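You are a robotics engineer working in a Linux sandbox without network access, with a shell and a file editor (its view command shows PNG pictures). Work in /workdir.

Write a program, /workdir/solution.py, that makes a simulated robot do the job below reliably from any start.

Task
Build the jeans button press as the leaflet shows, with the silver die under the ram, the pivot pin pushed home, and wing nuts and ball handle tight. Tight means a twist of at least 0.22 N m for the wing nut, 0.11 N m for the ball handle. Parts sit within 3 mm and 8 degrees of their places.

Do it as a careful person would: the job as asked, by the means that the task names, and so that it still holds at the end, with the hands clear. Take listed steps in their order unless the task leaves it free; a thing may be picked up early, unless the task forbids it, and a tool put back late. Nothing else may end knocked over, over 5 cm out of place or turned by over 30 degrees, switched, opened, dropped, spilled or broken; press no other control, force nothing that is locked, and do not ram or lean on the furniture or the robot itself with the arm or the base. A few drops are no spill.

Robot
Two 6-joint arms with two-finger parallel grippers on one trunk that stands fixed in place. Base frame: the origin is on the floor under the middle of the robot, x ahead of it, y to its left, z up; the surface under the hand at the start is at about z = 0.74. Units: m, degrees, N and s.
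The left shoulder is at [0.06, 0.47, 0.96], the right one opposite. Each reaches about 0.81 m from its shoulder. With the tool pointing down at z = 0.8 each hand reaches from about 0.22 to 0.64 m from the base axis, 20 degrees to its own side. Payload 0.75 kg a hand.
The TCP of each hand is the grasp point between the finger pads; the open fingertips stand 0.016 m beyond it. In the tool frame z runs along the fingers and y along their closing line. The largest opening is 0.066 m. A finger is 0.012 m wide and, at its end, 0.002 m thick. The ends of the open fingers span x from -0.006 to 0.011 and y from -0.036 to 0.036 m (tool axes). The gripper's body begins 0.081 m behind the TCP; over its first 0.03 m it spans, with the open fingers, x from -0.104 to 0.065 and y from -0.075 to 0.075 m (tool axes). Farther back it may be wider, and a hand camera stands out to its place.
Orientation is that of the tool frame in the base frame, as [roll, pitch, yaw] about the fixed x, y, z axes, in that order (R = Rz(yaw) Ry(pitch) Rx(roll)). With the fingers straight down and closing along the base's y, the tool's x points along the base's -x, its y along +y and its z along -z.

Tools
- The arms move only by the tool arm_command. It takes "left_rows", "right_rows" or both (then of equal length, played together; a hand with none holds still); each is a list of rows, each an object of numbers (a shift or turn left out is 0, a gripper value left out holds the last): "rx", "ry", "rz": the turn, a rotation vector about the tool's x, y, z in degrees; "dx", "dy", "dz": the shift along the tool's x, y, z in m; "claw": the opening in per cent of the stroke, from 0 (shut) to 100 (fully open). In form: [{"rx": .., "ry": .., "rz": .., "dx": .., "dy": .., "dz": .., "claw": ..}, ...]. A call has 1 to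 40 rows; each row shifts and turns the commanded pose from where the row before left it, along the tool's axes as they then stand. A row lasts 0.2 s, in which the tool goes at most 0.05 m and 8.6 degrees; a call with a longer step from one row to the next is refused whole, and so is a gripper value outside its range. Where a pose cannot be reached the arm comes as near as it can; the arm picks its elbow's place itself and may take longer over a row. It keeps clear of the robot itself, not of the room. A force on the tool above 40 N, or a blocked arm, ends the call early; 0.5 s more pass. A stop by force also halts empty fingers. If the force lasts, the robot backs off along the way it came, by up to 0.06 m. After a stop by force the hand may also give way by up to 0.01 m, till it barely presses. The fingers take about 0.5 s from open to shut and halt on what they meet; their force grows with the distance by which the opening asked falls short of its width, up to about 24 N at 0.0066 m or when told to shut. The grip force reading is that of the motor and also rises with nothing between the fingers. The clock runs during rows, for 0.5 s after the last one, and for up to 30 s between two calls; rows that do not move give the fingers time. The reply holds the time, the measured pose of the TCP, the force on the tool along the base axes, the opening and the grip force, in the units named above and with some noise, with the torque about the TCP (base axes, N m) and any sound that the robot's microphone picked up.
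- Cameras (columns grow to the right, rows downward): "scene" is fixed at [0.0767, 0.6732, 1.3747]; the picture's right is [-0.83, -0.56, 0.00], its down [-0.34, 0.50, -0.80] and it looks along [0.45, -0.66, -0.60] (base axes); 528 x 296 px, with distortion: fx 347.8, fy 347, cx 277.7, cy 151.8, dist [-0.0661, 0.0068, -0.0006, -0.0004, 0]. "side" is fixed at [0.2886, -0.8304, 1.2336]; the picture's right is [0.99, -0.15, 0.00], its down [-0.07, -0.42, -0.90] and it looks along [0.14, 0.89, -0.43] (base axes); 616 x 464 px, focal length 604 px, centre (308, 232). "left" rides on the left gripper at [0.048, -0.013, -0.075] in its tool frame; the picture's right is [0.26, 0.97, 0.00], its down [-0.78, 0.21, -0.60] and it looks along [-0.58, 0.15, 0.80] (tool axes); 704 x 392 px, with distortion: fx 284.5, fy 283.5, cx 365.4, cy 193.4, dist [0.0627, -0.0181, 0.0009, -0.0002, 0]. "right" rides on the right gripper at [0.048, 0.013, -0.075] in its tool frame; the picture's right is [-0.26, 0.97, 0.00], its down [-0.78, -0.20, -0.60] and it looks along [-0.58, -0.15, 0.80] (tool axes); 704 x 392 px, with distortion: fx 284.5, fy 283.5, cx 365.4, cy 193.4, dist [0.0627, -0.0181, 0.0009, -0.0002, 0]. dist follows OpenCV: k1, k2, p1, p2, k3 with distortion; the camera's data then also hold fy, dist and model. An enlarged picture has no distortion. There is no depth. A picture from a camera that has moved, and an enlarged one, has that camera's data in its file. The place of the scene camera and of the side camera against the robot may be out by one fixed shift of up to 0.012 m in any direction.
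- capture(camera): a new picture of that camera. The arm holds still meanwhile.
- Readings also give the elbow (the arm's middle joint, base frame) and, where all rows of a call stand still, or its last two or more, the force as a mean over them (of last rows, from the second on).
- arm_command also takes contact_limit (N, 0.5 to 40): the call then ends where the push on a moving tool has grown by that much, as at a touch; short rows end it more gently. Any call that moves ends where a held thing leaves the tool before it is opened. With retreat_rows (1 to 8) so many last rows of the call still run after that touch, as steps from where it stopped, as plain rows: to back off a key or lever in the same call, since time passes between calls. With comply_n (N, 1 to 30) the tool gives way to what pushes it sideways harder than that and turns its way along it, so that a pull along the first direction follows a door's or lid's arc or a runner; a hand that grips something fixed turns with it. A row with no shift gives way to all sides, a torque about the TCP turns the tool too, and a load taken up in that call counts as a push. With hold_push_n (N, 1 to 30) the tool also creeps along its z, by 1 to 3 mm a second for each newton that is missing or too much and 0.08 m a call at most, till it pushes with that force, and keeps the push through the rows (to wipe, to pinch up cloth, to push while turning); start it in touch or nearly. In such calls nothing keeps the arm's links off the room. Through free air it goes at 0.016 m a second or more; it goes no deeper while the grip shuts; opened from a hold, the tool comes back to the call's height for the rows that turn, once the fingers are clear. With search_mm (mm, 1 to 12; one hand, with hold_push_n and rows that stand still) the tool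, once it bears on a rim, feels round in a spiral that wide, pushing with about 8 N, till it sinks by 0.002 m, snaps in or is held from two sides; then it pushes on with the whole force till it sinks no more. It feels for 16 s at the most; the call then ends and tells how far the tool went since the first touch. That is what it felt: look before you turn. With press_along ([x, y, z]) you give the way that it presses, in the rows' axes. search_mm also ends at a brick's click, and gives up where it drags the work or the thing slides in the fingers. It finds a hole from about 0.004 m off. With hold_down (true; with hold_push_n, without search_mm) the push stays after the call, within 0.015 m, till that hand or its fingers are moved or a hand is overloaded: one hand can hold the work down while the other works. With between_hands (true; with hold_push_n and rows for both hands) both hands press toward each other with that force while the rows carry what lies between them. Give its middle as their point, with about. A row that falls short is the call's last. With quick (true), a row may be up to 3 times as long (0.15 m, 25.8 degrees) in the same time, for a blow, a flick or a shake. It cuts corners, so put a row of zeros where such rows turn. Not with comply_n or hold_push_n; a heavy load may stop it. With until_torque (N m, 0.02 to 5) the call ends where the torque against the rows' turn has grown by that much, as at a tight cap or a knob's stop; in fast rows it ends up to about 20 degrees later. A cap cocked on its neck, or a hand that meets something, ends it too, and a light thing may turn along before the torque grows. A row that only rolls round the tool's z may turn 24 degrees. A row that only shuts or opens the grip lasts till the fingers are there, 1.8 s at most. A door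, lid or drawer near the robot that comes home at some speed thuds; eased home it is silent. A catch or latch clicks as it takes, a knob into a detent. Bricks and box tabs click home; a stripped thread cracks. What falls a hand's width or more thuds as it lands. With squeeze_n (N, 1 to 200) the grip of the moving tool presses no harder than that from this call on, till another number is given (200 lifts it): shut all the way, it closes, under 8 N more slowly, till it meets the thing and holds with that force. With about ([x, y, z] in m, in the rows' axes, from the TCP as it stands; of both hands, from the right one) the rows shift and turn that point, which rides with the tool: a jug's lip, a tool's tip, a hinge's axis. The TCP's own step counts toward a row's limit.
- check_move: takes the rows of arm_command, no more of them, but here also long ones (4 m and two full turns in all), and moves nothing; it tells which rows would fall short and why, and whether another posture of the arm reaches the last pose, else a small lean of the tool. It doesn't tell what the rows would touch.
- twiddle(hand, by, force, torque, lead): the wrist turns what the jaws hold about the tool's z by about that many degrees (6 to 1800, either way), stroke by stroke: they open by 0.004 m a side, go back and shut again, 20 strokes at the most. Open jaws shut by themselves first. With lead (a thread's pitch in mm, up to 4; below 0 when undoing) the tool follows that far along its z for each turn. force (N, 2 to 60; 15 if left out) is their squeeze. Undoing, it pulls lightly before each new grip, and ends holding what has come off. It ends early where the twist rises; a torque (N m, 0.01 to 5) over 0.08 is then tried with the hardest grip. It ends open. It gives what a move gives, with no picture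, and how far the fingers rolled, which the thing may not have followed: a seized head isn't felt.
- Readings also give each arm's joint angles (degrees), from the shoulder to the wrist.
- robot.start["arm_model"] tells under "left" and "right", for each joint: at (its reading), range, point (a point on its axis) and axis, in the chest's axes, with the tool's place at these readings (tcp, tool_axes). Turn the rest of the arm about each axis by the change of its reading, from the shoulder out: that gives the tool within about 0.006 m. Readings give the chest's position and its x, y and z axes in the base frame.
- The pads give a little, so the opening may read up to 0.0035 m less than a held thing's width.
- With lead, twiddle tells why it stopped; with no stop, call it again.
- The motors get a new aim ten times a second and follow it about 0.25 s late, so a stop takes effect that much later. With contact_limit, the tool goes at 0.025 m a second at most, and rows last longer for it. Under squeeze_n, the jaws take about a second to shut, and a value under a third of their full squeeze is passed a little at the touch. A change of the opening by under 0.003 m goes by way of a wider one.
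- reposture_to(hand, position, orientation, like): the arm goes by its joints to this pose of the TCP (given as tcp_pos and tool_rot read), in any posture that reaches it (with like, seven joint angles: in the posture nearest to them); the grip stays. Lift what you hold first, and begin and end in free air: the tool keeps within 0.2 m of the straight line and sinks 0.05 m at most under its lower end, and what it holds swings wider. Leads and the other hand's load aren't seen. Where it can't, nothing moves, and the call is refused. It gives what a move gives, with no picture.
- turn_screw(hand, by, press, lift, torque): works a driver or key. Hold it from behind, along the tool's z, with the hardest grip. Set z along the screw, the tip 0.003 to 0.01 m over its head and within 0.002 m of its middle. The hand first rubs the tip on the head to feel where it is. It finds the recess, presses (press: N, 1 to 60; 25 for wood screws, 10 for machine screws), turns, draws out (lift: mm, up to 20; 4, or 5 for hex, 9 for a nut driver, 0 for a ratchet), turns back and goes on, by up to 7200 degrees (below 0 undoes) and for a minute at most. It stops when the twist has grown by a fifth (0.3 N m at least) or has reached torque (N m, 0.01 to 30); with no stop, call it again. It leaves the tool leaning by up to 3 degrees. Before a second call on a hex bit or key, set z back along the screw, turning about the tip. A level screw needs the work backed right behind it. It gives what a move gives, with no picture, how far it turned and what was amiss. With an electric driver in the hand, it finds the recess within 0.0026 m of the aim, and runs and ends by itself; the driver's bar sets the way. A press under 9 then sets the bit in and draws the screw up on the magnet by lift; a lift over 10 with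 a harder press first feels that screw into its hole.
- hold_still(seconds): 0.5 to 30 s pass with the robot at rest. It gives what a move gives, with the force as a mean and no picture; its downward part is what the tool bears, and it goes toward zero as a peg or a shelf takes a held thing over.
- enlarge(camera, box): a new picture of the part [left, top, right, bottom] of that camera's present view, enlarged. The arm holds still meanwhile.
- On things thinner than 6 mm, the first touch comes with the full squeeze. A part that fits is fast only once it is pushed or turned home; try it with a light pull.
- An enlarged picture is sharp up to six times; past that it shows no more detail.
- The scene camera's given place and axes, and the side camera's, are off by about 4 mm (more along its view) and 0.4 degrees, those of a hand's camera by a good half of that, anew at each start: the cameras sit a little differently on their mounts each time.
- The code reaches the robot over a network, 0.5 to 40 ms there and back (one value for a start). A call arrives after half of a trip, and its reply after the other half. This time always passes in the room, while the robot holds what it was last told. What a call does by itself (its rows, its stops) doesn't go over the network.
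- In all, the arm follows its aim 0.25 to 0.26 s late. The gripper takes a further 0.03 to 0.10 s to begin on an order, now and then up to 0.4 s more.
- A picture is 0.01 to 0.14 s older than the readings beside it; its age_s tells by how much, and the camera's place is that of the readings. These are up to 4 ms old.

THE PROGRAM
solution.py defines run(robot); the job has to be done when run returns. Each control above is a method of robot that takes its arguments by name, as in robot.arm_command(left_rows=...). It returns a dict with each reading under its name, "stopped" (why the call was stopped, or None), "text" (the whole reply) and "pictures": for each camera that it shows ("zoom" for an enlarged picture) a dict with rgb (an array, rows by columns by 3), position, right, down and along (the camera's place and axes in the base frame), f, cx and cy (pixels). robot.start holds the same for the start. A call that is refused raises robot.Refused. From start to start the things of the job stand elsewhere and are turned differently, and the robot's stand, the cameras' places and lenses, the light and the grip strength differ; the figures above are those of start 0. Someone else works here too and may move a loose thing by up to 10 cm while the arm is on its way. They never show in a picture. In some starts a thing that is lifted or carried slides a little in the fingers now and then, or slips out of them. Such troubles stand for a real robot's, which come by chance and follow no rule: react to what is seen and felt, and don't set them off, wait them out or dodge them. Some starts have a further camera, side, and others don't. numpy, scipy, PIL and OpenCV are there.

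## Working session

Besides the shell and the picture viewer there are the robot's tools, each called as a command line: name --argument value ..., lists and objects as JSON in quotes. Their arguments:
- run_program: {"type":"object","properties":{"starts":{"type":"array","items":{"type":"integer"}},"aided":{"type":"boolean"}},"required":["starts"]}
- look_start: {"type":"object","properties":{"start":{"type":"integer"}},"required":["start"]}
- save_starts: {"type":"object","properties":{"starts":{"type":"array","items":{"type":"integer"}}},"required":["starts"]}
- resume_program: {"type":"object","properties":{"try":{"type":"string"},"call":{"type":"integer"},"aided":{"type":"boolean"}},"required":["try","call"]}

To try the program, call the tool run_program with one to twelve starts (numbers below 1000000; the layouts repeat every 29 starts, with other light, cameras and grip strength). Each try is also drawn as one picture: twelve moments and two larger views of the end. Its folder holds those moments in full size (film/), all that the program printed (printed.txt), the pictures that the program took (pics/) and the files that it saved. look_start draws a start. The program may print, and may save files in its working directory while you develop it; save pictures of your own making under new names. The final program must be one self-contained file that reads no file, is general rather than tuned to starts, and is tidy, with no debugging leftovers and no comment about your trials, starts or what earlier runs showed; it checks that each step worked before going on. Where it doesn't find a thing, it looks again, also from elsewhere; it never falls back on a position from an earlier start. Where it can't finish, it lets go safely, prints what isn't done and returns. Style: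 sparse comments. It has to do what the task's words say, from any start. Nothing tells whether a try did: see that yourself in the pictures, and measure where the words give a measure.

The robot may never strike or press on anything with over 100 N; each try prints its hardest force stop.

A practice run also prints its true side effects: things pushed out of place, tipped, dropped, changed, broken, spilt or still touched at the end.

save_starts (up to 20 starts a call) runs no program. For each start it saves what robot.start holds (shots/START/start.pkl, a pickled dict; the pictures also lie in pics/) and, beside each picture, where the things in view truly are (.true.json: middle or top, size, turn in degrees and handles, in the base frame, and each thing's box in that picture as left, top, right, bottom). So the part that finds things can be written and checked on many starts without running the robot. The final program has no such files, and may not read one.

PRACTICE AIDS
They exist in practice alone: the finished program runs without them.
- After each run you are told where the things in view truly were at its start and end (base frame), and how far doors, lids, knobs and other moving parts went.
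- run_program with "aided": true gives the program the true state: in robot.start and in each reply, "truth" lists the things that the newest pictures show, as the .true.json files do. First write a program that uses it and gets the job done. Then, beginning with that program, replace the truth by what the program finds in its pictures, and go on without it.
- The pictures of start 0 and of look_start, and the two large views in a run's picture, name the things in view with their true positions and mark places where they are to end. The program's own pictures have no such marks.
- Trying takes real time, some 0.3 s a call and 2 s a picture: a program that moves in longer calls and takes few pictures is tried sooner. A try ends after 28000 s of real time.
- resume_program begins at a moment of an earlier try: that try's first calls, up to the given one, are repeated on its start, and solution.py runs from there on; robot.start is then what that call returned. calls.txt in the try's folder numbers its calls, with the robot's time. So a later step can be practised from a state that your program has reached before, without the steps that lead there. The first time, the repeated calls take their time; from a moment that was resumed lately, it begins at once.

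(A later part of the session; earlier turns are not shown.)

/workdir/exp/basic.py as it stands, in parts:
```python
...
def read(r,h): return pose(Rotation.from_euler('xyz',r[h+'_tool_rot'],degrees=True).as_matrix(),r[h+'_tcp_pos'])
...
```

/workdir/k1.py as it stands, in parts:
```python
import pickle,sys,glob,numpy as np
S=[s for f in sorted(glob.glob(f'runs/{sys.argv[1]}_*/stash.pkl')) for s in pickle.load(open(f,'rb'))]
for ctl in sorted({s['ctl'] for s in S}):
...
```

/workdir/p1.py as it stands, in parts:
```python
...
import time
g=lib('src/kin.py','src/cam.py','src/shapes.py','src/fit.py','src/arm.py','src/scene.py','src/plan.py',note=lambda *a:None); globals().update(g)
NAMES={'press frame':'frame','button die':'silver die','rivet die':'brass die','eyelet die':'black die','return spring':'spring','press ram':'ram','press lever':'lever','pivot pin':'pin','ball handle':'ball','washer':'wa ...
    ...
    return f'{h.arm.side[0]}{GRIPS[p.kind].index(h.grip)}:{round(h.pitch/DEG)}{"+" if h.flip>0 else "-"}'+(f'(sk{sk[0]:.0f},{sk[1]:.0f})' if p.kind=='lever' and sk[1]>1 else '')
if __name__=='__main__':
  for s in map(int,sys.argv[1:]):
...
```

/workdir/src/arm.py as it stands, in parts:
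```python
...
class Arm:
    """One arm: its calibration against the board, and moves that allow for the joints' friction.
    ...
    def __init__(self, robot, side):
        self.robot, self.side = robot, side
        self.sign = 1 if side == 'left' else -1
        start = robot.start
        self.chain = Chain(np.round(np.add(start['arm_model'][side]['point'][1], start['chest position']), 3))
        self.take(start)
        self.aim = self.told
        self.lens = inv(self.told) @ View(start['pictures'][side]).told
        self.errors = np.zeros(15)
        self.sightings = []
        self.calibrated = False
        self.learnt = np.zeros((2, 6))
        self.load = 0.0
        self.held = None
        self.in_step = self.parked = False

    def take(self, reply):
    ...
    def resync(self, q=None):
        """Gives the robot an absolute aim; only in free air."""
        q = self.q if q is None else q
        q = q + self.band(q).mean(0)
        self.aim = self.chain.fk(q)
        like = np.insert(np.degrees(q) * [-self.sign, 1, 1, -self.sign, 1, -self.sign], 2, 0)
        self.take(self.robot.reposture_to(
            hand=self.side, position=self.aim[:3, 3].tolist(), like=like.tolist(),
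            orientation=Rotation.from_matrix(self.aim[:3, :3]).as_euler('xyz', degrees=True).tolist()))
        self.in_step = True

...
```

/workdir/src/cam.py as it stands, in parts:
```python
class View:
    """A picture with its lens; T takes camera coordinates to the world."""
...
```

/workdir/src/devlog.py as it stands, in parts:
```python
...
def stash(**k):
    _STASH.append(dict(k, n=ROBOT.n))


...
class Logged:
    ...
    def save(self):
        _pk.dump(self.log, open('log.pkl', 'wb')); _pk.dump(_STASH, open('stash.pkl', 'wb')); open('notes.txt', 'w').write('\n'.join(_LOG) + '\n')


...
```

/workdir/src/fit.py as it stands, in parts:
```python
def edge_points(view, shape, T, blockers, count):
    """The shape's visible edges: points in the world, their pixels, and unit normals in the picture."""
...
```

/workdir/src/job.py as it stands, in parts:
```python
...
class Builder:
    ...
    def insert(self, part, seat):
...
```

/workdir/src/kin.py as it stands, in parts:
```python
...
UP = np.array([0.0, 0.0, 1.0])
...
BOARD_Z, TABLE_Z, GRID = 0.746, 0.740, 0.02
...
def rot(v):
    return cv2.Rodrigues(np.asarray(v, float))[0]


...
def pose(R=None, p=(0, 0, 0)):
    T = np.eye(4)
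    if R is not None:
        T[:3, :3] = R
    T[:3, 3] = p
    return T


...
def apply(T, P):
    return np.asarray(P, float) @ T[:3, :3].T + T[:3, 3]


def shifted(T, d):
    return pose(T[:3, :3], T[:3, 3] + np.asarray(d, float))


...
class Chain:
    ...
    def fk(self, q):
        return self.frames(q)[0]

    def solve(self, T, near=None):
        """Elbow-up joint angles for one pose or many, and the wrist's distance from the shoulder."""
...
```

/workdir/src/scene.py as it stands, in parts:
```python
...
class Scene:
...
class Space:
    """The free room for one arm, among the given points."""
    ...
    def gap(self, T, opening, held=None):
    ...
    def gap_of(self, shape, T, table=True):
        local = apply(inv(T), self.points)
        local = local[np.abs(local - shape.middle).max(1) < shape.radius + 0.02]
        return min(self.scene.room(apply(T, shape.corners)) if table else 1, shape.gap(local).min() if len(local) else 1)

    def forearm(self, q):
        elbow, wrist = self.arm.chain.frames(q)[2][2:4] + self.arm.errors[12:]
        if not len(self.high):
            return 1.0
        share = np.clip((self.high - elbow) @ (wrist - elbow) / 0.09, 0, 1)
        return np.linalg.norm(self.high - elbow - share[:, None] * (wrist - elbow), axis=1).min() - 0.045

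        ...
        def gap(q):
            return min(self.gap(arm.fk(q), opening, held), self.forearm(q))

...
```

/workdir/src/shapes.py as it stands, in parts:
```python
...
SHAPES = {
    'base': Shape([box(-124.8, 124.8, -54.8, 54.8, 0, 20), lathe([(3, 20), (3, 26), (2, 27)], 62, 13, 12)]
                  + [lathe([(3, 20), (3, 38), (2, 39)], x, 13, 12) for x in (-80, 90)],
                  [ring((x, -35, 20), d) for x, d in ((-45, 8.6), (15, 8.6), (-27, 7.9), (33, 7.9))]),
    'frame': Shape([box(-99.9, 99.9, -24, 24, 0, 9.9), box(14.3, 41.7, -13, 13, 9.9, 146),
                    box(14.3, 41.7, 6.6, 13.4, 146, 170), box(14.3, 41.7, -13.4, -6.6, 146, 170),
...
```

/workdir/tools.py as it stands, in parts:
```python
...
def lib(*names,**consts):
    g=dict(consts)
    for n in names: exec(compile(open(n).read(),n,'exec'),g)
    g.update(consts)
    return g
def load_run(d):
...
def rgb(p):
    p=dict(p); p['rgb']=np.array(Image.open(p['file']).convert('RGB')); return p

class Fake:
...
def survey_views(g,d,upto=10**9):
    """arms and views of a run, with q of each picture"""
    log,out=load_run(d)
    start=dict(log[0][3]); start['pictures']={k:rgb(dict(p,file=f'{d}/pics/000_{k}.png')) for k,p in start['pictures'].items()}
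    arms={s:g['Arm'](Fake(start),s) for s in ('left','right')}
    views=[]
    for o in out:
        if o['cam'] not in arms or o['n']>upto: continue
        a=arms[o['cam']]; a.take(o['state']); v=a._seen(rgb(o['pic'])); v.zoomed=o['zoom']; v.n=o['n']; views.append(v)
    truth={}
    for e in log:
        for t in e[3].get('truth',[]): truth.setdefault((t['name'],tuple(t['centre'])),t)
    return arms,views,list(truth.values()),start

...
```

run_program --starts '[0,2,13]' --aided true

```text
start 0: the program ran to its end; ended at 184 s after 156 calls; force stops 0; side effects: press frame is still touched; picture: runs/015_start0/film.png
truly, at the start (base frame, m): press frame middle [0.456, -0.292, 0.831], turned 91.0 degrees; washer middle [0.322, 0.075, 0.755], turned -90.0 degrees; washer middle [0.322, 0.025, 0.755], turned -90.0 degrees; button die middle [0.568, 0.231, 0.759], turned 135.0 degrees; rivet die middle [0.408, 0.153, 0.759], turned 6.0 degrees; eyelet die middle [0.286, -0.073, 0.759], turned -98.0 degrees; return spring middle [0.535, 0.317, 0.759], turned 120.0 degrees; press ram middle [0.35, 0.357, 0.783], turned 77.0 degrees; press lever middle [0.614, -0.109, 0.756], turned -105.0 degrees; pivot pin middle [0.378, -0.21, 0.754], turned -90.0 degrees; wing nut middle [0.329, 0.139, 0.755], turned 107.0 degrees; wing nut middle [0.581, 0.037, 0.755], turned 42.0 degrees; ball handle middle [0.613, -0.348, 0.763], turned 122.0 degrees; press base middle [0.479, -0.02, 0.765], turned -90.0 degrees; grey project board middle [0.482, -0.02, 0.758], turned -90.0 degrees
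truly, at the end (base frame, m): press frame middle [0.494, -0.027, 0.87], turned -90.0 degrees; washer middle [0.322, 0.075, 0.755], turned -90.0 degrees; washer middle [0.322, 0.025, 0.755], turned -90.0 degrees; button die middle [0.568, 0.231, 0.759], turned 135.0 degrees; rivet die middle [0.408, 0.153, 0.759], turned 6.0 degrees; eyelet die middle [0.286, -0.073, 0.759], turned -98.0 degrees; return spring middle [0.535, 0.317, 0.759], turned 120.0 degrees; press ram middle [0.35, 0.357, 0.783], turned 77.0 degrees; press lever middle [0.614, -0.109, 0.756], turned -105.0 degrees; pivot pin middle [0.378, -0.21, 0.754], turned -90.0 degrees; wing nut middle [0.329, 0.139, 0.755], turned 107.0 degrees; wing nut middle [0.581, 0.037, 0.755], turned 42.0 degrees; ball handle middle [0.613, -0.348, 0.763], turned 122.0 degrees; press base middle [0.479, -0.02, 0.765], turned -90.0 degrees; grey project board middle [0.482, -0.02, 0.758], turned -90.0 degrees; button press leaflet middle [0.815, 0.003, 0.873], turned -91.0 degrees
Traceback (most recent call last):
  File "solution.py", line 1448, in run
    try: main(ROBOT)
         ~~~~^^^^^^^
  File "solution.py", line 1507, in main
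    b.insert(sc.parts[k], b.seats[k])
    ~~~~~~~~^^^^^^^^^^^^^^^^^^^^^^^^^
  File "solution.py", line 1357, in insert
    P = self.feed(arm, seat, P)
  File "solution.py", line 1305, in feed
    raise Setback('the %s does not go in' % seat.kind)
<run_path>.Setback: the frame does not go in

start 2: the program ran to its end; ended at 201 s after 157 calls; force stops 0; side effects: press button die is still touched; picture: runs/015_start2/film.png
truly, at the start (base frame, m): press frame middle [0.593, -0.29, 0.831], turned 164.0 degrees; washer middle [0.322, 0.125, 0.755], turned -90.0 degrees; washer middle [0.322, 0.075, 0.755], turned -90.0 degrees; button die middle [0.504, 0.226, 0.759], turned 164.0 degrees; rivet die middle [0.329, 0.285, 0.759], turned -59.0 degrees; eyelet die middle [0.278, 0.059, 0.759], turned 173.0 degrees; return spring middle [0.565, 0.152, 0.759], turned -71.0 degrees; press ram middle [0.57, -0.096, 0.789], turned 41.0 degrees; press lever middle [0.384, 0.028, 0.756], turned -90.0 degrees; pivot pin middle [0.378, -0.16, 0.754], turned -90.0 degrees; wing nut middle [0.351, 0.209, 0.755], turned 70.0 degrees; wing nut middle [0.306, -0.248, 0.755], turned 68.0 degrees; ball handle middle [0.317, -0.303, 0.763], turned -42.0 degrees; press base middle [0.479, 0.03, 0.765], turned -90.0 degrees; grey project board middle [0.482, 0.03, 0.758], turned -90.0 degrees
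truly, at the end (base frame, m): press frame middle [0.491, 0.024, 0.851], turned -90.0 degrees; washer middle [0.322, 0.125, 0.755], turned -90.0 degrees; washer middle [0.322, 0.075, 0.755], turned -90.0 degrees; button die middle [0.503, 0.227, 0.787], turned 164.0 degrees; rivet die middle [0.329, 0.285, 0.759], turned -59.0 degrees; eyelet die middle [0.278, 0.059, 0.759], turned 173.0 degrees; return spring middle [0.565, 0.152, 0.759], turned -71.0 degrees; press ram middle [0.57, -0.096, 0.789], turned 41.0 degrees; press lever middle [0.384, 0.028, 0.756], turned -90.0 degrees; pivot pin middle [0.378, -0.16, 0.754], turned -90.0 degrees; wing nut middle [0.351, 0.209, 0.755], turned 70.0 degrees; wing nut middle [0.306, -0.248, 0.755], turned 68.0 degrees; ball handle middle [0.317, -0.303, 0.763], turned -42.0 degrees; grey project board middle [0.482, 0.03, 0.758], turned -90.0 degrees; press base middle [0.479, 0.03, 0.765], turned -90.0 degrees; button press leaflet middle [0.813, 0.014, 0.873], turned -92.0 degrees
Traceback (most recent call last):
  File "solution.py", line 1448, in run
    try: main(ROBOT)
         ~~~~^^^^^^^
  File "solution.py", line 1507, in main
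    b.insert(sc.parts[k], b.seats[k])
    ~~~~~~~~^^^^^^^^^^^^^^^^^^^^^^^^^
  File "solution.py", line 1355, in insert
    put, P = self.fetch(part, seat)
             ~~~~~~~~~~^^^^^^^^^^^^
  File "solution.py", line 1349, in fetch
    self.go(arm, put.q_lifted)
    ~~~~~~~^^^^^^^^^^^^^^^^^^^
  File "solution.py", line 1199, in go
    raise Setback('no free way')
<run_path>.Setback: no free way

start 13: the program ran to its end; ended at 79 s after 52 calls; force stops 1, the hardest at 40 N; side effects: press frame is still touched; picture: runs/015_start13/film.png
truly, at the start (base frame, m): press frame middle [0.591, -0.372, 0.831], turned -92.0 degrees; washer middle [0.322, -0.025, 0.755], turned -90.0 degrees; washer middle [0.322, -0.075, 0.755], turned -90.0 degrees; button die middle [0.396, 0.01, 0.759], turned 26.0 degrees; rivet die middle [0.383, 0.089, 0.759], turned 146.0 degrees; eyelet die middle [0.531, 0.245, 0.753], turned 112.0 degrees; return spring middle [0.581, 0.168, 0.759], turned -15.0 degrees; press ram middle [0.409, 0.267, 0.749], turned -1.0 degrees; press lever middle [0.384, -0.122, 0.756], turned -90.0 degrees; pivot pin middle [0.378, -0.31, 0.754], turned -90.0 degrees; wing nut middle [0.536, 0.116, 0.755], turned 176.0 degrees; wing nut middle [0.3, -0.296, 0.755], turned -42.0 degrees; ball handle middle [0.31, -0.205, 0.763], turned 41.0 degrees; press base middle [0.479, -0.12, 0.765], turned -90.0 degrees; grey project board middle [0.482, -0.12, 0.758], turned -90.0 degrees
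truly, at the end (base frame, m): press frame middle [0.604, -0.372, 0.834], turned -92.0 degrees; washer middle [0.322, -0.025, 0.755], turned -90.0 degrees; washer middle [0.322, -0.075, 0.755], turned -90.0 degrees; button die middle [0.396, 0.01, 0.759], turned 26.0 degrees; rivet die middle [0.383, 0.089, 0.759], turned 146.0 degrees; eyelet die middle [0.531, 0.245, 0.753], turned 112.0 degrees; return spring middle [0.581, 0.168, 0.759], turned -15.0 degrees; press ram middle [0.409, 0.267, 0.749], turned -1.0 degrees; press lever middle [0.384, -0.122, 0.756], turned -90.0 degrees; pivot pin middle [0.378, -0.31, 0.754], turned -90.0 degrees; wing nut middle [0.536, 0.116, 0.755], turned 176.0 degrees; wing nut middle [0.3, -0.296, 0.755], turned -42.0 degrees; ball handle middle [0.31, -0.205, 0.763], turned 41.0 degrees; press base middle [0.479, -0.12, 0.765], turned -90.0 degrees; grey project board middle [0.482, -0.12, 0.758], turned -90.0 degrees; button press leaflet middle [0.823, -0.074, 0.873], turned -89.0 degrees
settle
    self.nudge(miss * min(0.9, 0.004 / np.linalg.norm(miss)), point, np.zeros(3))
    ~~~~~~~~~~^^^^^^^^^^^^^^^^^^^^^^^^^^^^^^^^^^^^^^^^^^^^^^^^^^^^^^^^^^^^^^^^^^^
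  File "solution.py", line 773, in nudge
    self._send(self._rows_toward(shifted(self.aim, move)) + [{}])
    ~~~~~~~~~~^^^^^^^^^^^^^^^^^^^^^^^^^^^^^^^^^^^^^^^^^^^^^^^^^^^
  File "solution.py", line 690, in _send
    raise Halted(reply['stopped'])
<run_path>.Halted: stopped in row 2 (right hand): the force on the tool passed its limit at 40 N (the readings are from after the stop); the commanded pose is now the measured one
```

```bash
cd /workdir && for s in 0 2 13; do echo "--- $s"; grep -v "^  *File\|^    \|^  *~" runs/015_start$s/notes.txt | cut -c1-330; done; cat > lg.py <<'EOF'
import pickle,sys,numpy as np
log=pickle.load(open(f'runs/{sys.argv[1]}/log.pkl','rb')); side=sys.argv[2]; a,b=int(sys.argv[3]),int(sys.argv[4])
for n,name,kw,r in log[a:b+1]:
    if side+'_tcp_pos' in r:
        rows=kw.get(side+'_rows',[]); d=np.sum([[x.get(k,0) for k in('dx','dy','dz')] for x in rows],0)*1e3 if rows else 0
        print(n,name[:7],len(rows),np.round(d,1),np.round(np.array(r[side+'_tcp_pos'])*1e3,1),r[side+'_tool_rot'],'F',r[side+'_force'],'M',r[side+'_ft_torque'],'w',r[side+'_gripper_width'],r[side+'_joint angles'] if len(sys.argv)>5 else '')
EOF
python lg.py 015_start13 right 42 53 j
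```

```text
--- 0
[24] left 12 (0.7969498263212262, 0, 0) [ 0.4  0.  -0.1 -1.3 -0.7 -1.7] [-2.5 -1.5 -1.3  5.6  0.9  0.4]
[44] right 12 (0.8006187467987246, -1, 0) [ 1.   0.1  0.  -3.2  0.6  0.5] [ 2.3  0.  -0.8 10.8  3.8  0.3]
[44] missing []
[44] checkpoint survey
[44] ===== frame
[44] plan frame right ((28, 0, 132), (0, 1, 0)) 30 1 0.216 True
[44] go right 1 [ 39.   35.   70.8 -19.7  93.2 -49.1]
[46]   fit frame [ 0.4  0.5 -0.2] [-0.1  0.1 -0.5] 0.753 151
[53]   width 26.9 of 26 off [0.2 0.3 0.1]
[54] go right 3 [ 34.6  38.1  62.   30.1  63.3 116.5]
[56]   fit frame [-0.5 -0.2  1.3] [-0.8  0.5 -0. ] 0.805 106
[58]   fit base [-0.   0.7  0.6] [0. 0. 0.] 0.968 157
[58]   fit base [0.  0.  0.2] [0. 0. 0.] 0.966 231
[70]   feed [0. 0.] (-2.6 -4.5 1.2) (0.6 -1.4 1.4) (0.6 -1.6 1.5) (-0.1 -1.7 1.5) (-0.7 -1.8 1.4) (-0.9 -1.5 1.5) (1.5 0.4 1.3) (1.4 0.7 1.3) (1.4 0.7 1.4) (0.4 0.9 1.3) (0.3 0.7 1.3) (0.3 0.7 1.4) owed 2.9
[84]   feed [0.  0.3] (-3.3 -2.2 2.1) (0.9 0.9 2.1) (0.8 0.9 2.1) (0.1 1.2 2.2) (0.1 1.1 2.2) (0.0 1.0 2.2) (0.1 0.9 2.2) (0.1 0.9 2.1) (0.9 -0.2 1.1) (1.0 -0.3 0.9) (1.0 -0.2 0.8) (0.6 -0.1 0.9) (-0.6 -0.2 0.8) owed 3.6
[98]   feed [-0.3  0.3] (-3.8 -1.7 7.0) (0.8 2.2 5.8) (2.2 -0.2 3.4) (0.4 0.3 3.1) (0.4 0.1 1.5) (-0.6 -0.6 0.9) (-0.7 -0.8 0.9) (-1.3 -1.0 1.1) (-1.3 -1.0 1.4) (0.6 -0.6 1.2) (1.1 -0.8 1.2) (1.2 -0.8 1.2) (0.5 0.9 1.3) owed 3.09
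[116]   feed [-0.3  0.6] (-1.7 -0.9 1.7) (0.2 2.1 1.4) (0.1 2.2 1.4) (0.8 1.2 1.4) (0.8 1.0 1.4) (0.7 1.0 1.5) (0.5 0.6 1.5) (-0.7 -1.3 1.1) (-0.8 -1.8 0.6) (-0.7 -1.8 0.6) (1.6 0.5 0.9) (1.4 0.6 0.9) (1.3 0.5 0.9) (0.7 0.4 0.8) (0.6 0.3 0.8) (0.5 0.4 0.8) owed 1.12
[134]   feed [ 0.9 -0.3] (-0.8 -1.8 4.2) (2.7 2.4 4.6) (1.1 0.7 5.0) (0.7 0.3 5.4) (-0.6 0.0 6.0) (-0.5 0.4 6.5) (-0.4 0.6 6.7) (-0.3 0.7 7.1) (-0.1 0.8 8.4) (-0.6 0.5 8.8) (-0.6 0.7 9.3) (-0.0 0.8 9.8) (0.4 0.0 10.0) (0.5 -0.1 10.7) (-0.4 -0.6 11.3) (-0.3 -0.0 11.8) owed 8.81
[139]   feed [-0.3  1.5] (-1.3 -3.7 1.7) (-1.7 -3.0 0.9) (-2.2 -2.9 1.0) (-1.4 -1.9 1.1) owed 3.08
[147]   feed [-0.3  1.2] (-0.7 -4.5 2.8) (0.7 -2.1 2.1) (-0.2 -0.8 1.6) (0.0 -0.5 1.4) (0.1 -0.2 1.1) (-0.3 0.0 1.2) (-0.2 -0.1 1.2) owed 3.75
[156]   feed [ 0.6 -1.5] (-1.0 -3.4 2.0) (-0.0 -2.1 1.7) (0.9 -1.3 1.1) (0.7 -0.8 0.9) (0.7 -0.3 0.7) (0.3 0.0 0.8) (0.2 -0.0 0.8) (-0.2 0.3 0.8) owed 3.17
[156] Traceback (most recent call last):
<run_path>.Setback: the frame does not go in

[156] cpu 4.63 clock 184
--- 2
[24] left 12 (0.759546096847111, 0, 0) [-1.3  0.7 -1.4  3.6 -1.4 -0.7] [-0.3 -1.2  0.8 -2.   8.3 -3.2]
[44] right 12 (0.7252992977309975, -1, 0) [-0.6 -0.2 -0.2  1.8  2.  -0.4] [ 1.5 -1.5 -0.6 14.2  9.7  0.6]
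[44] missing []
[44] checkpoint survey
[44] ===== frame
[44] plan frame right ((28, 0, 132), (0, 1, 0)) 40 1 0.467 True
[44] go right 2 [ 34.5  20.5 101.3 -50.1  39.2 -97. ]
[46]   fit frame [ 1.7 -1.   0.1] [-0.1 -0.1 -0.7] 0.712 153
[50]   width 26.7 of 26 off [ 0.8  0.  -0.4]
[51] go right 2 [ 38.5  42.3  59.1  35.1  55.7 114.1]
[54]   fit frame [-0.3  0.2  0.3] [ 2.4  0.2 -0.3] 0.734 116
[56]   fit base [0.5 1.3 1.3] [ 0.1  0.  -0. ] 0.924 139
[56]   fit base [0.  0.  0.5] [0. 0. 0.] 0.944 174
[73]   feed [0. 0.] (-3.3 -2.2 0.4) (0.3 2.1 0.2) (0.2 2.0 0.2) (0.2 1.8 0.1) (0.3 0.9 0.1) (0.2 0.7 0.2) (0.3 0.6 0.2) (0.6 0.5 0.2) (0.6 0.5 0.1) (0.6 0.4 0.1) (0.7 0.3 0.2) (0.8 -0.4 0.3) (0.8 -0.3 0.4) (0.6 -0.3 0.3) (0.6 -0.3 0.3) (-0.7 -1.4 -0.1) owed 0
[80]   feed [ 0.  -0.3] (-1.2 -3.1 0.5) (-0.6 -1.2 0.2) (-0.4 -1.2 0.3) (-0.1 -0.1 0.6) (-0.6 0.2 0.6) (-0.8 0.6 0.6) owed 3.42
[98]   feed [-0.3  0. ] (0.1 -0.9 2.4) (1.2 1.5 3.6) (1.1 1.5 4.1) (0.1 0.5 4.0) (-0.0 0.5 4.8) (0.3 1.5 5.4) (0.3 -0.0 6.0) (-0.1 0.3 6.6) (-0.3 0.4 7.5) (-0.7 0.7 8.1) (0.0 1.2 8.7) (0.3 1.4 9.1) (-0.1 0.8 9.4) (0.6 0.7 9.9) (0.4 1.0 10.5) (0.4 1.2 11.0) owed 6.74
[106]   feed [-0.3  0.3] (-0.4 -4.4 1.6) (-0.9 -3.2 0.5) (-0.6 -2.7 0.2) (-1.2 -1.3 0.2) (-1.3 -1.3 0.2) (-1.6 -1.1 0.3) (-1.7 -1.0 0.4) owed 2.93
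[124]   feed [-0.3  0.3] (-2.0 -2.7 2.0) (1.2 1.9 2.4) (1.0 2.0 2.9) (-0.4 0.7 3.1) (-0.4 0.8 3.6) (1.1 -0.1 4.3) (1.0 0.6 4.6) (0.6 0.3 5.1) (-0.6 -0.8 5.9) (-0.9 -0.3 6.4) (-0.3 0.7 6.9) (-0.5 0.8 7.2) (-0.1 0.9 7.4) (-0.0 0.7 7.7) (-0.2 0.7 8.2) (0.2 -0.2 8.6) owed 4.92
[137]   feed [0. 0.] (-2.7 -2.7 2.2) (-2.4 -0.9 2.0) (-1.7 -0.9 1.4) (-1.4 -0.9 1.2) (1.5 1.3 0.7) (1.7 1.2 0.4) (1.7 0.9 0.3) (1.4 0.8 0.4) (1.1 0.7 0.5) (-1.3 -1.4 -0.2) (-0.6 -1.5 -2.1) (-0.3 -1.5 -3.0) owed 0.26
[143]   press 16.0/1.6 8.2/1.7 3.4/1.5 1.5/1.5 0.6/2.7 0.6/2.8 0.6/4.0 owed 3.44
[146]   fit frame [-1.  -0.9 -0.6] [ 0.2 -0.2  0.1] 0.688 163
[146]    TRUE frame [ 1. -1. 85.] yaw 0 tilt 0 | base [479.  30. 765.] -90
[146] checkpoint 0
[146] ===== silver die
[146] plan silver die left ((0, 0, 19.5), (0, 1, 0)) 50 1 0.96 True
[146] go right 1 [-19.3 -35.  123.5  -1.8  89.8  -2.2]
[147] go left 1 [ -4.9  49.6  77.5 -55.4  75.3 -55. ]
[149]   fit silver die [ 1.7 -1.  -1. ] [-0.  -0.1  2.1] 0.674 191
[156]   width 20.7 of 22 off [ 0.7  0.6 -0.3]
[157] Traceback (most recent call last):
<run_path>.Setback: no free way

[157] cpu 6.85 clock 201
--- 13
[24] left 10 (0.7154492836928384, 0, 0) [ 1.1 -0.1 -0.5 -4.  -0.8  0.5] [-1.6  2.2  0.9  4.2  2.6 -0.9]
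[44] right 11 (0.699121978854633, 0, 0) [-0.2 -0.1  0.2  0.7 -0.4 -3. ] [ 1.6  1.6  0.4  8.2 -0.3  0.5]
[44] missing []
[44] checkpoint survey
[44] ===== frame
[44] plan frame right ((28, 0, 132), (0, 1, 0)) 10 1 0.0934 True
[44] go right 1 [ 2.8 38.  59.7  9.4 82.  96.2]
[46]   fit frame [0.3 0.4 0.1] [-0.2 -0.6  0.2] 0.352 111
[52]    >> arm_command stopped in row 2 (right hand): the force on the tool passed its limit at 40 N (the readings are from after the stop); the commanded pose is now the measured one stops so far: 1, the hardest at 40 N | stopped in row 2 (right hand): the force on the tool passed its limit at 40 N (the readings are from after 
[52] Traceback (most recent call last):
<run_path>.Halted: stopped in row 2 (right hand): the force on the tool passed its limit at 40 N (the readings are from after the stop); the commanded pose is now the measured one

[52] cpu 3.54 clock 78.9
44 arm_com 13 [ -96.1 -176.3  -94.8] [ 240.8 -519.3 1050.6] [179.9, 0.5, 162.7] F [3.3, -0.4, 1.6] M [-0.04, -0.08, 0.01] w 0.0659 [-15.3, -33.2, 0.0, 121.9, 0.1, 90.8, 2.0]
45 arm_com 13 [-134.9  283.8  144.1] [ 586.7 -419.1  931.3] [179.4, -8.9, 84.8] F [-6.3, -3.3, 8.6] M [-0.06, -0.14, -0.04] w 0.0498 [2.2, 36.0, 0.0, 61.4, 8.9, 80.8, 96.1]
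47 arm_com 5 [ 1.9 -4.4 26. ] [ 594.5 -419.3  930.1] [176.6, -9.2, 84.8] F [0.8, -7.2, 23.4] M [0.04, -0.34, -0.16] w 0.0361 [2.2, 35.7, 0.0, 62.4, 8.9, 77.5, 96.1]
48 arm_com 10 [ 1.7 -3.2 21.5] [ 601.7 -419.5  928.7] [174.2, -9.4, 84.9] F [0.6, -10.6, 35.7] M [0.03, -0.72, -0.23] w 0.0368 [2.2, 35.5, 0.0, 63.1, 8.9, 74.6, 95.9]
49 arm_com 2 [1.4 1.3 0.6] [ 601.8 -419.4  928.8] [174.2, -9.3, 84.9] F [-4.0, -10.4, 33.8] M [0.06, -0.75, -0.23] w 0.0368 [2.2, 35.5, 0.0, 63.1, 8.8, 74.6, 95.9]
50 arm_com 2 [1.4 1.3 0.6] [ 602.4 -419.2  928.9] [174.3, -9.2, 84.9] F [-7.2, -10.5, 29.0] M [0.0, -0.72, -0.24] w 0.0367 [2.3, 35.7, 0.0, 62.6, 8.7, 74.8, 96.1]
51 arm_com 2 [ 0.8 -1.4  2. ] [ 603.7 -419.4  928.7] [174.0, -9.2, 84.8] F [1.0, -12.1, 35.0] M [0.04, -0.55, -0.24] w 0.0368 [2.3, 35.8, 0.0, 62.7, 8.6, 74.6, 96.1]
52 arm_com 2 [ 0.9 -1.5  1.7] [ 604.8 -418.9  928.6] [173.6, -9.1, 84.8] F [0.4, 1.0, 4.7] M [0.01, -0.02, 0.04] w 0.0374 [2.4, 35.7, 0.0, 62.8, 8.5, 74.1, 96.2]
```

```bash
cd /workdir && cat > ov.py <<'EOF'
"""ov.py run n[,n..] [scale]: overlays of the fits made on pictures n"""
from tools import *
import cv2
g=lib('src/kin.py','src/cam.py','src/shapes.py','src/fit.py'); globals().update(g)
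tiles=[]
for spec in sys.argv[1:]:
    run,ns=spec.split(':'); d='runs/'+run
    log,out=load_run(d); S=pickle.load(open(d+'/stash.pkl','rb'))
    n0=min([s['n'] for s in S]) ; shift=int(open(d+'/notes.txt').read().split(']')[0][1:]) if log[1][0]>1 else 0
    for n in map(int,ns.split(',')):
        o=[o for o in out if o['n']==n][0]; v=View(rgb(o['pic'])); im=v.rgb.copy()
        fits={}
        for s in S:
            for T,m in s.get('views',[]):
                if m==n: fits[s['kind']]=(s,T)
        for s,T in fits.values():
            v.T=T
            for P,c in ((s['T0'],(0,120,255)),(s['T'],(255,0,0))):
                _,px,_=edge_points(v,SHAPES[s['kind']],P,[],500)
                for p in px: cv2.circle(im,(int(p[0]*16),int(p[1]*16)),10,c,-1,cv2.LINE_AA,4)
        cv2.putText(im,f'{run} {n}',(5,14),0,.5,(255,255,0),1); tiles.append(cv2.resize(im,(704,392)))
while len(tiles)%2 and len(tiles)>1: tiles.append(tiles[0]*0)
Image.fromarray(np.vstack([np.hstack(tiles[i:i+2]) for i in range(0,len(tiles),2)])).save('tmp/ov.png')
EOF
python ov.py 015_start13:46 015_start0:56,57,58
```

```text
(no output)
```

View /workdir/tmp/ov.png

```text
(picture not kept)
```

```bash
cd /workdir && cat > k3.py <<'EOF'
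from tools import *
g=lib('src/kin.py','src/cam.py','src/shapes.py','src/fit.py','src/arm.py'); globals().update(g)
np.set_printoptions(precision=2,suppress=True,linewidth=200)
def replay(d,side):
    log,out=load_run(d)
    start=dict(log[0][3]); start['pictures']={k:rgb(dict(p,file=f'{d}/pics/000_{k}.png')) for k,p in start['pictures'].items()}
    a=Arm(Fake(start),side); aim=a.told; res=[]
    for n,name,kw,r in log[1:]:
        if name=='reposture_to' and kw['hand']==side: aim=pose(Rotation.from_euler('xyz',kw['orientation'],degrees=True).as_matrix(),kw['position'])
        for row in kw.get(side+'_rows',[]):
            aim=aim@pose(rot(np.radians([row.get(k,0) for k in('rx','ry','rz')])),[row.get(k,0) for k in('dx','dy','dz')])
        if side+'_tcp_pos' in r:
            q0=a.q; a.take(r); qa=a.chain.solve(aim,a.q)[0]
            res.append((n,name,len(kw.get(side+'_rows',[])),a.q,a.q-q0,qa-a.q,r,a.told))
    return a,res
if __name__=='__main__':
    a,res=replay('runs/'+sys.argv[1],sys.argv[2])
    for n,name,k,q,dq,lag,r,T in res:
        if int(sys.argv[3])<=n<=int(sys.argv[4]) and k: print(n,k,'dq',np.degrees(dq),'lag',np.degrees(lag),'F',r[sys.argv[2]+'_force'],r[sys.argv[2]+'_tool_rot'])
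EOF
python k3.py 015_start0 right 52 76; python k3.py 015_start2 right 50 62; python - <<'EOF'
import pickle,sys,os; os.chdir('/workdir'); sys.path.insert(0,'.')
from tools import *
g=lib('src/kin.py','src/cam.py','src/shapes.py','src/fit.py','src/arm.py','src/scene.py'); globals().update(g)
S=[s for s in pickle.load(open('runs/015_start2/stash.pkl','rb')) if 'noway' in s][0]
side,q0,q1,w,o,(kind,G)=S['noway']; st=pickle.load(open('shots/2/start.pkl','rb'))
arm=Arm(Fake(st),side); arm.errors=S['errors']; sc=Scene()
P=np.vstack([apply(T,SHAPES[k].skin) for k,T in S['parts']]); P=P[P[:,2]>BOARD_Z+.001]
sc.board.T=[T for k,T in S['parts'] if k=='holders'][0]; sp=Space(sc,arm,P)
for q in (q0,q1):
    T=arm.fk(q); print(np.degrees(q).round(),T[:3,3].round(3),T[:3,2].round(2),'gap',sp.gap(T,w),sp.gap_of(SHAPES[kind],T@G),sp.forearm(q))
    for back,up in ((0,.04),(.04,0),(0,.09),(.09,0)):
        print('   ',back,up,[round(sp.gap(shifted(T,(UP*up-T[:3,2]*back)*f),w,(SHAPES[kind],G))*1e3) for f in (.25,.5,.75,1)])
EOF
```

```text
52 2 dq [-0.    0.02  0.28  0.   -0.03 -0.04] lag [ 0.08 -1.52  0.23 -0.21 -0.06  0.24] F [1.0, -0.2, 0.5] [176.8, -27.7, -89.7]
53 1 dq [-0.   -0.    0.02 -0.08 -0.03  0.  ] lag [ 0.08 -1.52  0.21 -0.13 -0.03  0.24] F [4.8, 3.8, 2.6] [176.9, -27.7, -89.7]
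54 8 dq [-0.08 -1.43 -2.36 -0.53  3.98 -1.69] lag [ 0.1  -3.73 -0.72 -0.75  0.29 -0.05] F [-0.2, -0.2, -8.7] [176.7, -28.4, -89.3]
55 37 dq [ -2.59   3.78 -11.54  51.72 -29.34 166.14] lag [ 0.   -1.04 -1.04  0.49  0.33  0.2 ] F [0.6, 0.0, -5.0] [-178.2, -33.8, 87.0]
59 4 dq [ 0.06 -0.02  2.05  1.06 -1.78 -1.53] lag [ 0.24 -3.84 -0.8   0.56 -0.08  0.11] F [6.4, 4.9, -7.5] [-178.2, -34.2, 87.2]
60 2 dq [-0.65 -0.12  0.37  0.62 -0.09 -1.21] lag [-0.02 -3.67 -0.45  0.46 -0.14 -0.03] F [4.6, 2.9, -7.6] [-178.3, -34.6, 87.5]
61 2 dq [-0.02 -0.26  0.52  0.19 -0.37 -0.36] lag [ 0.13 -3.4  -0.69  0.33 -0.08  0.27] F [7.2, 3.6, -4.4] [-178.5, -34.7, 87.6]
62 2 dq [-0.05 -0.05  0.2   0.33 -0.17 -0.39] lag [-0.22 -3.34 -0.32  0.31 -0.18 -0.11] F [5.8, 5.1, -3.5] [-178.6, -35.0, 87.7]
63 2 dq [-0.03 -0.09  0.29  0.28 -0.28 -0.23] lag [-0.28 -3.05 -0.44  0.17 -0.15 -0.19] F [6.2, 4.9, -3.4] [-178.6, -35.2, 87.7]
64 2 dq [-0.08 -0.06  0.18  0.23 -0.17 -0.22] lag [-0.34 -2.97 -0.34  0.09 -0.15 -0.3 ] F [5.2, 5.7, -2.7] [-178.6, -35.4, 87.7]
65 2 dq [-0.26 -0.04  0.08 -0.02  0.02 -0.39] lag [-0.21 -2.87 -0.26  0.22 -0.29 -0.18] F [2.2, 1.7, -5.4] [-178.9, -35.4, 87.9]
66 2 dq [ 0.05 -0.02  0.01 -0.12 -0.09  0.19] lag [ 0.33 -2.95 -0.24  0.14 -0.46  0.23] F [1.7, 0.2, -4.2] [-178.9, -35.3, 87.8]
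67 2 dq [ 0.03 -0.02  0.01 -0.06 -0.03  0.03] lag [ 0.43 -2.88 -0.18  0.2  -0.61  0.25] F [3.2, -0.1, -4.9] [-179.0, -35.3, 87.8]
68 2 dq [ 0.11  0.    0.03 -0.04 -0.21  0.06] lag [ 0.46 -2.84 -0.14  0.23 -0.56  0.26] F [3.5, 1.6, -4.6] [-179.1, -35.3, 87.9]
69 2 dq [ 0.04 -0.02  0.02 -0.05 -0.04  0.16] lag [ 0.49 -2.9  -0.12  0.25 -0.54  0.19] F [3.9, 1.1, -5.1] [-179.1, -35.3, 87.7]
70 2 dq [ 0.   -0.01 -0.01 -0.02  0.01  0.06] lag [ 0.54 -2.95 -0.08  0.25 -0.55  0.19] F [3.5, 1.5, -5.4] [-179.1, -35.3, 87.7]
71 4 dq [ 0.01 -0.08 -0.65  0.42  1.09  0.79] lag [-0.01 -4.08 -0.88  0.91 -0.34 -0.07] F [-0.9, 0.3, -9.5] [-177.9, -35.6, 86.9]
72 4 dq [ 0.82  0.66 -0.96 -1.7  -0.05  1.33] lag [ 0.25 -1.05 -1.3   0.44  0.25  0.28] F [-4.5, -3.0, -6.8] [-178.5, -34.4, 87.3]
73 2 dq [-0.59  0.01 -0.    0.19  0.27 -0.63] lag [-0.02 -0.97 -1.15  0.56  0.24 -0.05] F [-4.5, -2.9, -5.8] [-178.6, -34.5, 87.4]
74 2 dq [ 0.01  0.02 -0.05 -0.    0.03  0.01] lag [ 0.24 -1.04 -1.15  0.46  0.16  0.25] F [-5.1, -3.3, -6.0] [-178.6, -34.5, 87.4]
75 2 dq [ 0.09  0.1  -0.22 -0.14  0.01  0.29] lag [ 0.25 -1.17 -0.96  0.56  0.14  0.09] F [-5.4, -5.0, -5.8] [-178.6, -34.4, 87.3]
76 2 dq [-0.02  0.07 -0.12  0.02  0.12  0.  ] lag [-0.05 -1.24 -0.85  0.63  0.2  -0.21] F [-4.6, -3.2, -6.1] [-178.5, -34.4, 87.3]
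50 1 dq [-0.    0.03 -0.07  0.01 -0.01 -0.19] lag [-0.19 -0.2  -0.8  -0.18 -0.23  0.23] F [-5.9, -2.0, 2.0] [-179.5, -41.0, -14.5]
51 8 dq [-0.03 -2.15 -1.83  3.68  2.7  -5.92] lag [-0.02 -4.03 -0.96 -1.14  0.04  0.54] F [0.2, 0.2, -9.9] [179.3, -41.1, -13.0]
52 40 dq [  5.96  -8.25 -32.65  74.19  14.53 191.33] lag [ 0.08 -4.33 -0.96  1.16 -0.62  0.09] F [0.7, 0.8, -9.8] [131.7, -24.9, 133.2]
53 20 dq [ 0.78 26.83 -4.69 10.09  1.99 24.79] lag [ 0.1  -1.42 -0.29  0.98 -0.5  -0.13] F [-1.5, -0.7, -6.2] [178.3, -39.8, 90.2]
57 5 dq [ 0.49  1.12 -1.64 -2.62  1.18  1.7 ] lag [ 0.15 -1.4  -1.01  0.44 -0.16  0.41] F [-3.4, -2.2, -4.2] [178.2, -37.6, 90.6]
58 2 dq [-0.48  0.01  0.01  0.01  0.01 -0.31] lag [-0.12 -1.38 -0.98  0.75  0.19 -0.06] F [-3.5, -1.2, -6.1] [178.0, -37.6, 90.5]
59 2 dq [ 0.01  0.02 -0.04 -0.01  0.03  0.01] lag [ 0.15 -1.68 -0.99  0.52  0.27  0.43] F [-2.2, -2.9, -4.5] [178.0, -37.6, 90.5]
60 2 dq [ 0.    0.03 -0.04 -0.01  0.06  0.01] lag [ 0.27 -1.94 -0.97  0.4   0.35  0.7 ] F [-0.5, -1.1, -5.1] [178.0, -37.6, 90.5]
61 2 dq [ 0.04  0.01 -0.07 -0.09  0.1   0.59] lag [ 0.34 -2.14 -0.91  0.37  0.36  0.36] F [-0.9, -0.9, -5.7] [178.5, -37.5, 89.9]
62 2 dq [ 0.03 -0.02  0.01 -0.07 -0.01  0.12] lag [ 0.37 -2.2  -0.89  0.39  0.37  0.33] F [-0.2, 0.1, -5.3] [178.5, -37.5, 89.8]
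[ -8.  50.  77. -56.  74. -59.] [0.517 0.246 0.798] [-0.23 -0.73 -0.65] gap 0.025 0.02623381250078949 0.28601338855086755
    0 0.04 [25, 25, 25, 25]
    0.04 0 [25, 25, 25, 25]
    0 0.09 [25, 25, 25, 25]
    0.09 0 [25, 25, 25, 25]
[-55.  45.  82.  64.  45.  76.] [0.489 0.066 0.814] [ 0.77  0.01 -0.64] gap 0.004151059782726833 0.01126219051156263 0.10823138158541913
    0 0.04 [1, -2, -3, -6]
    0.04 0 [6, 7, 9, 4]
    0 0.09 [-2, -2, -3, 0]
    0.09 0 [7, 8, 23, 25]
```

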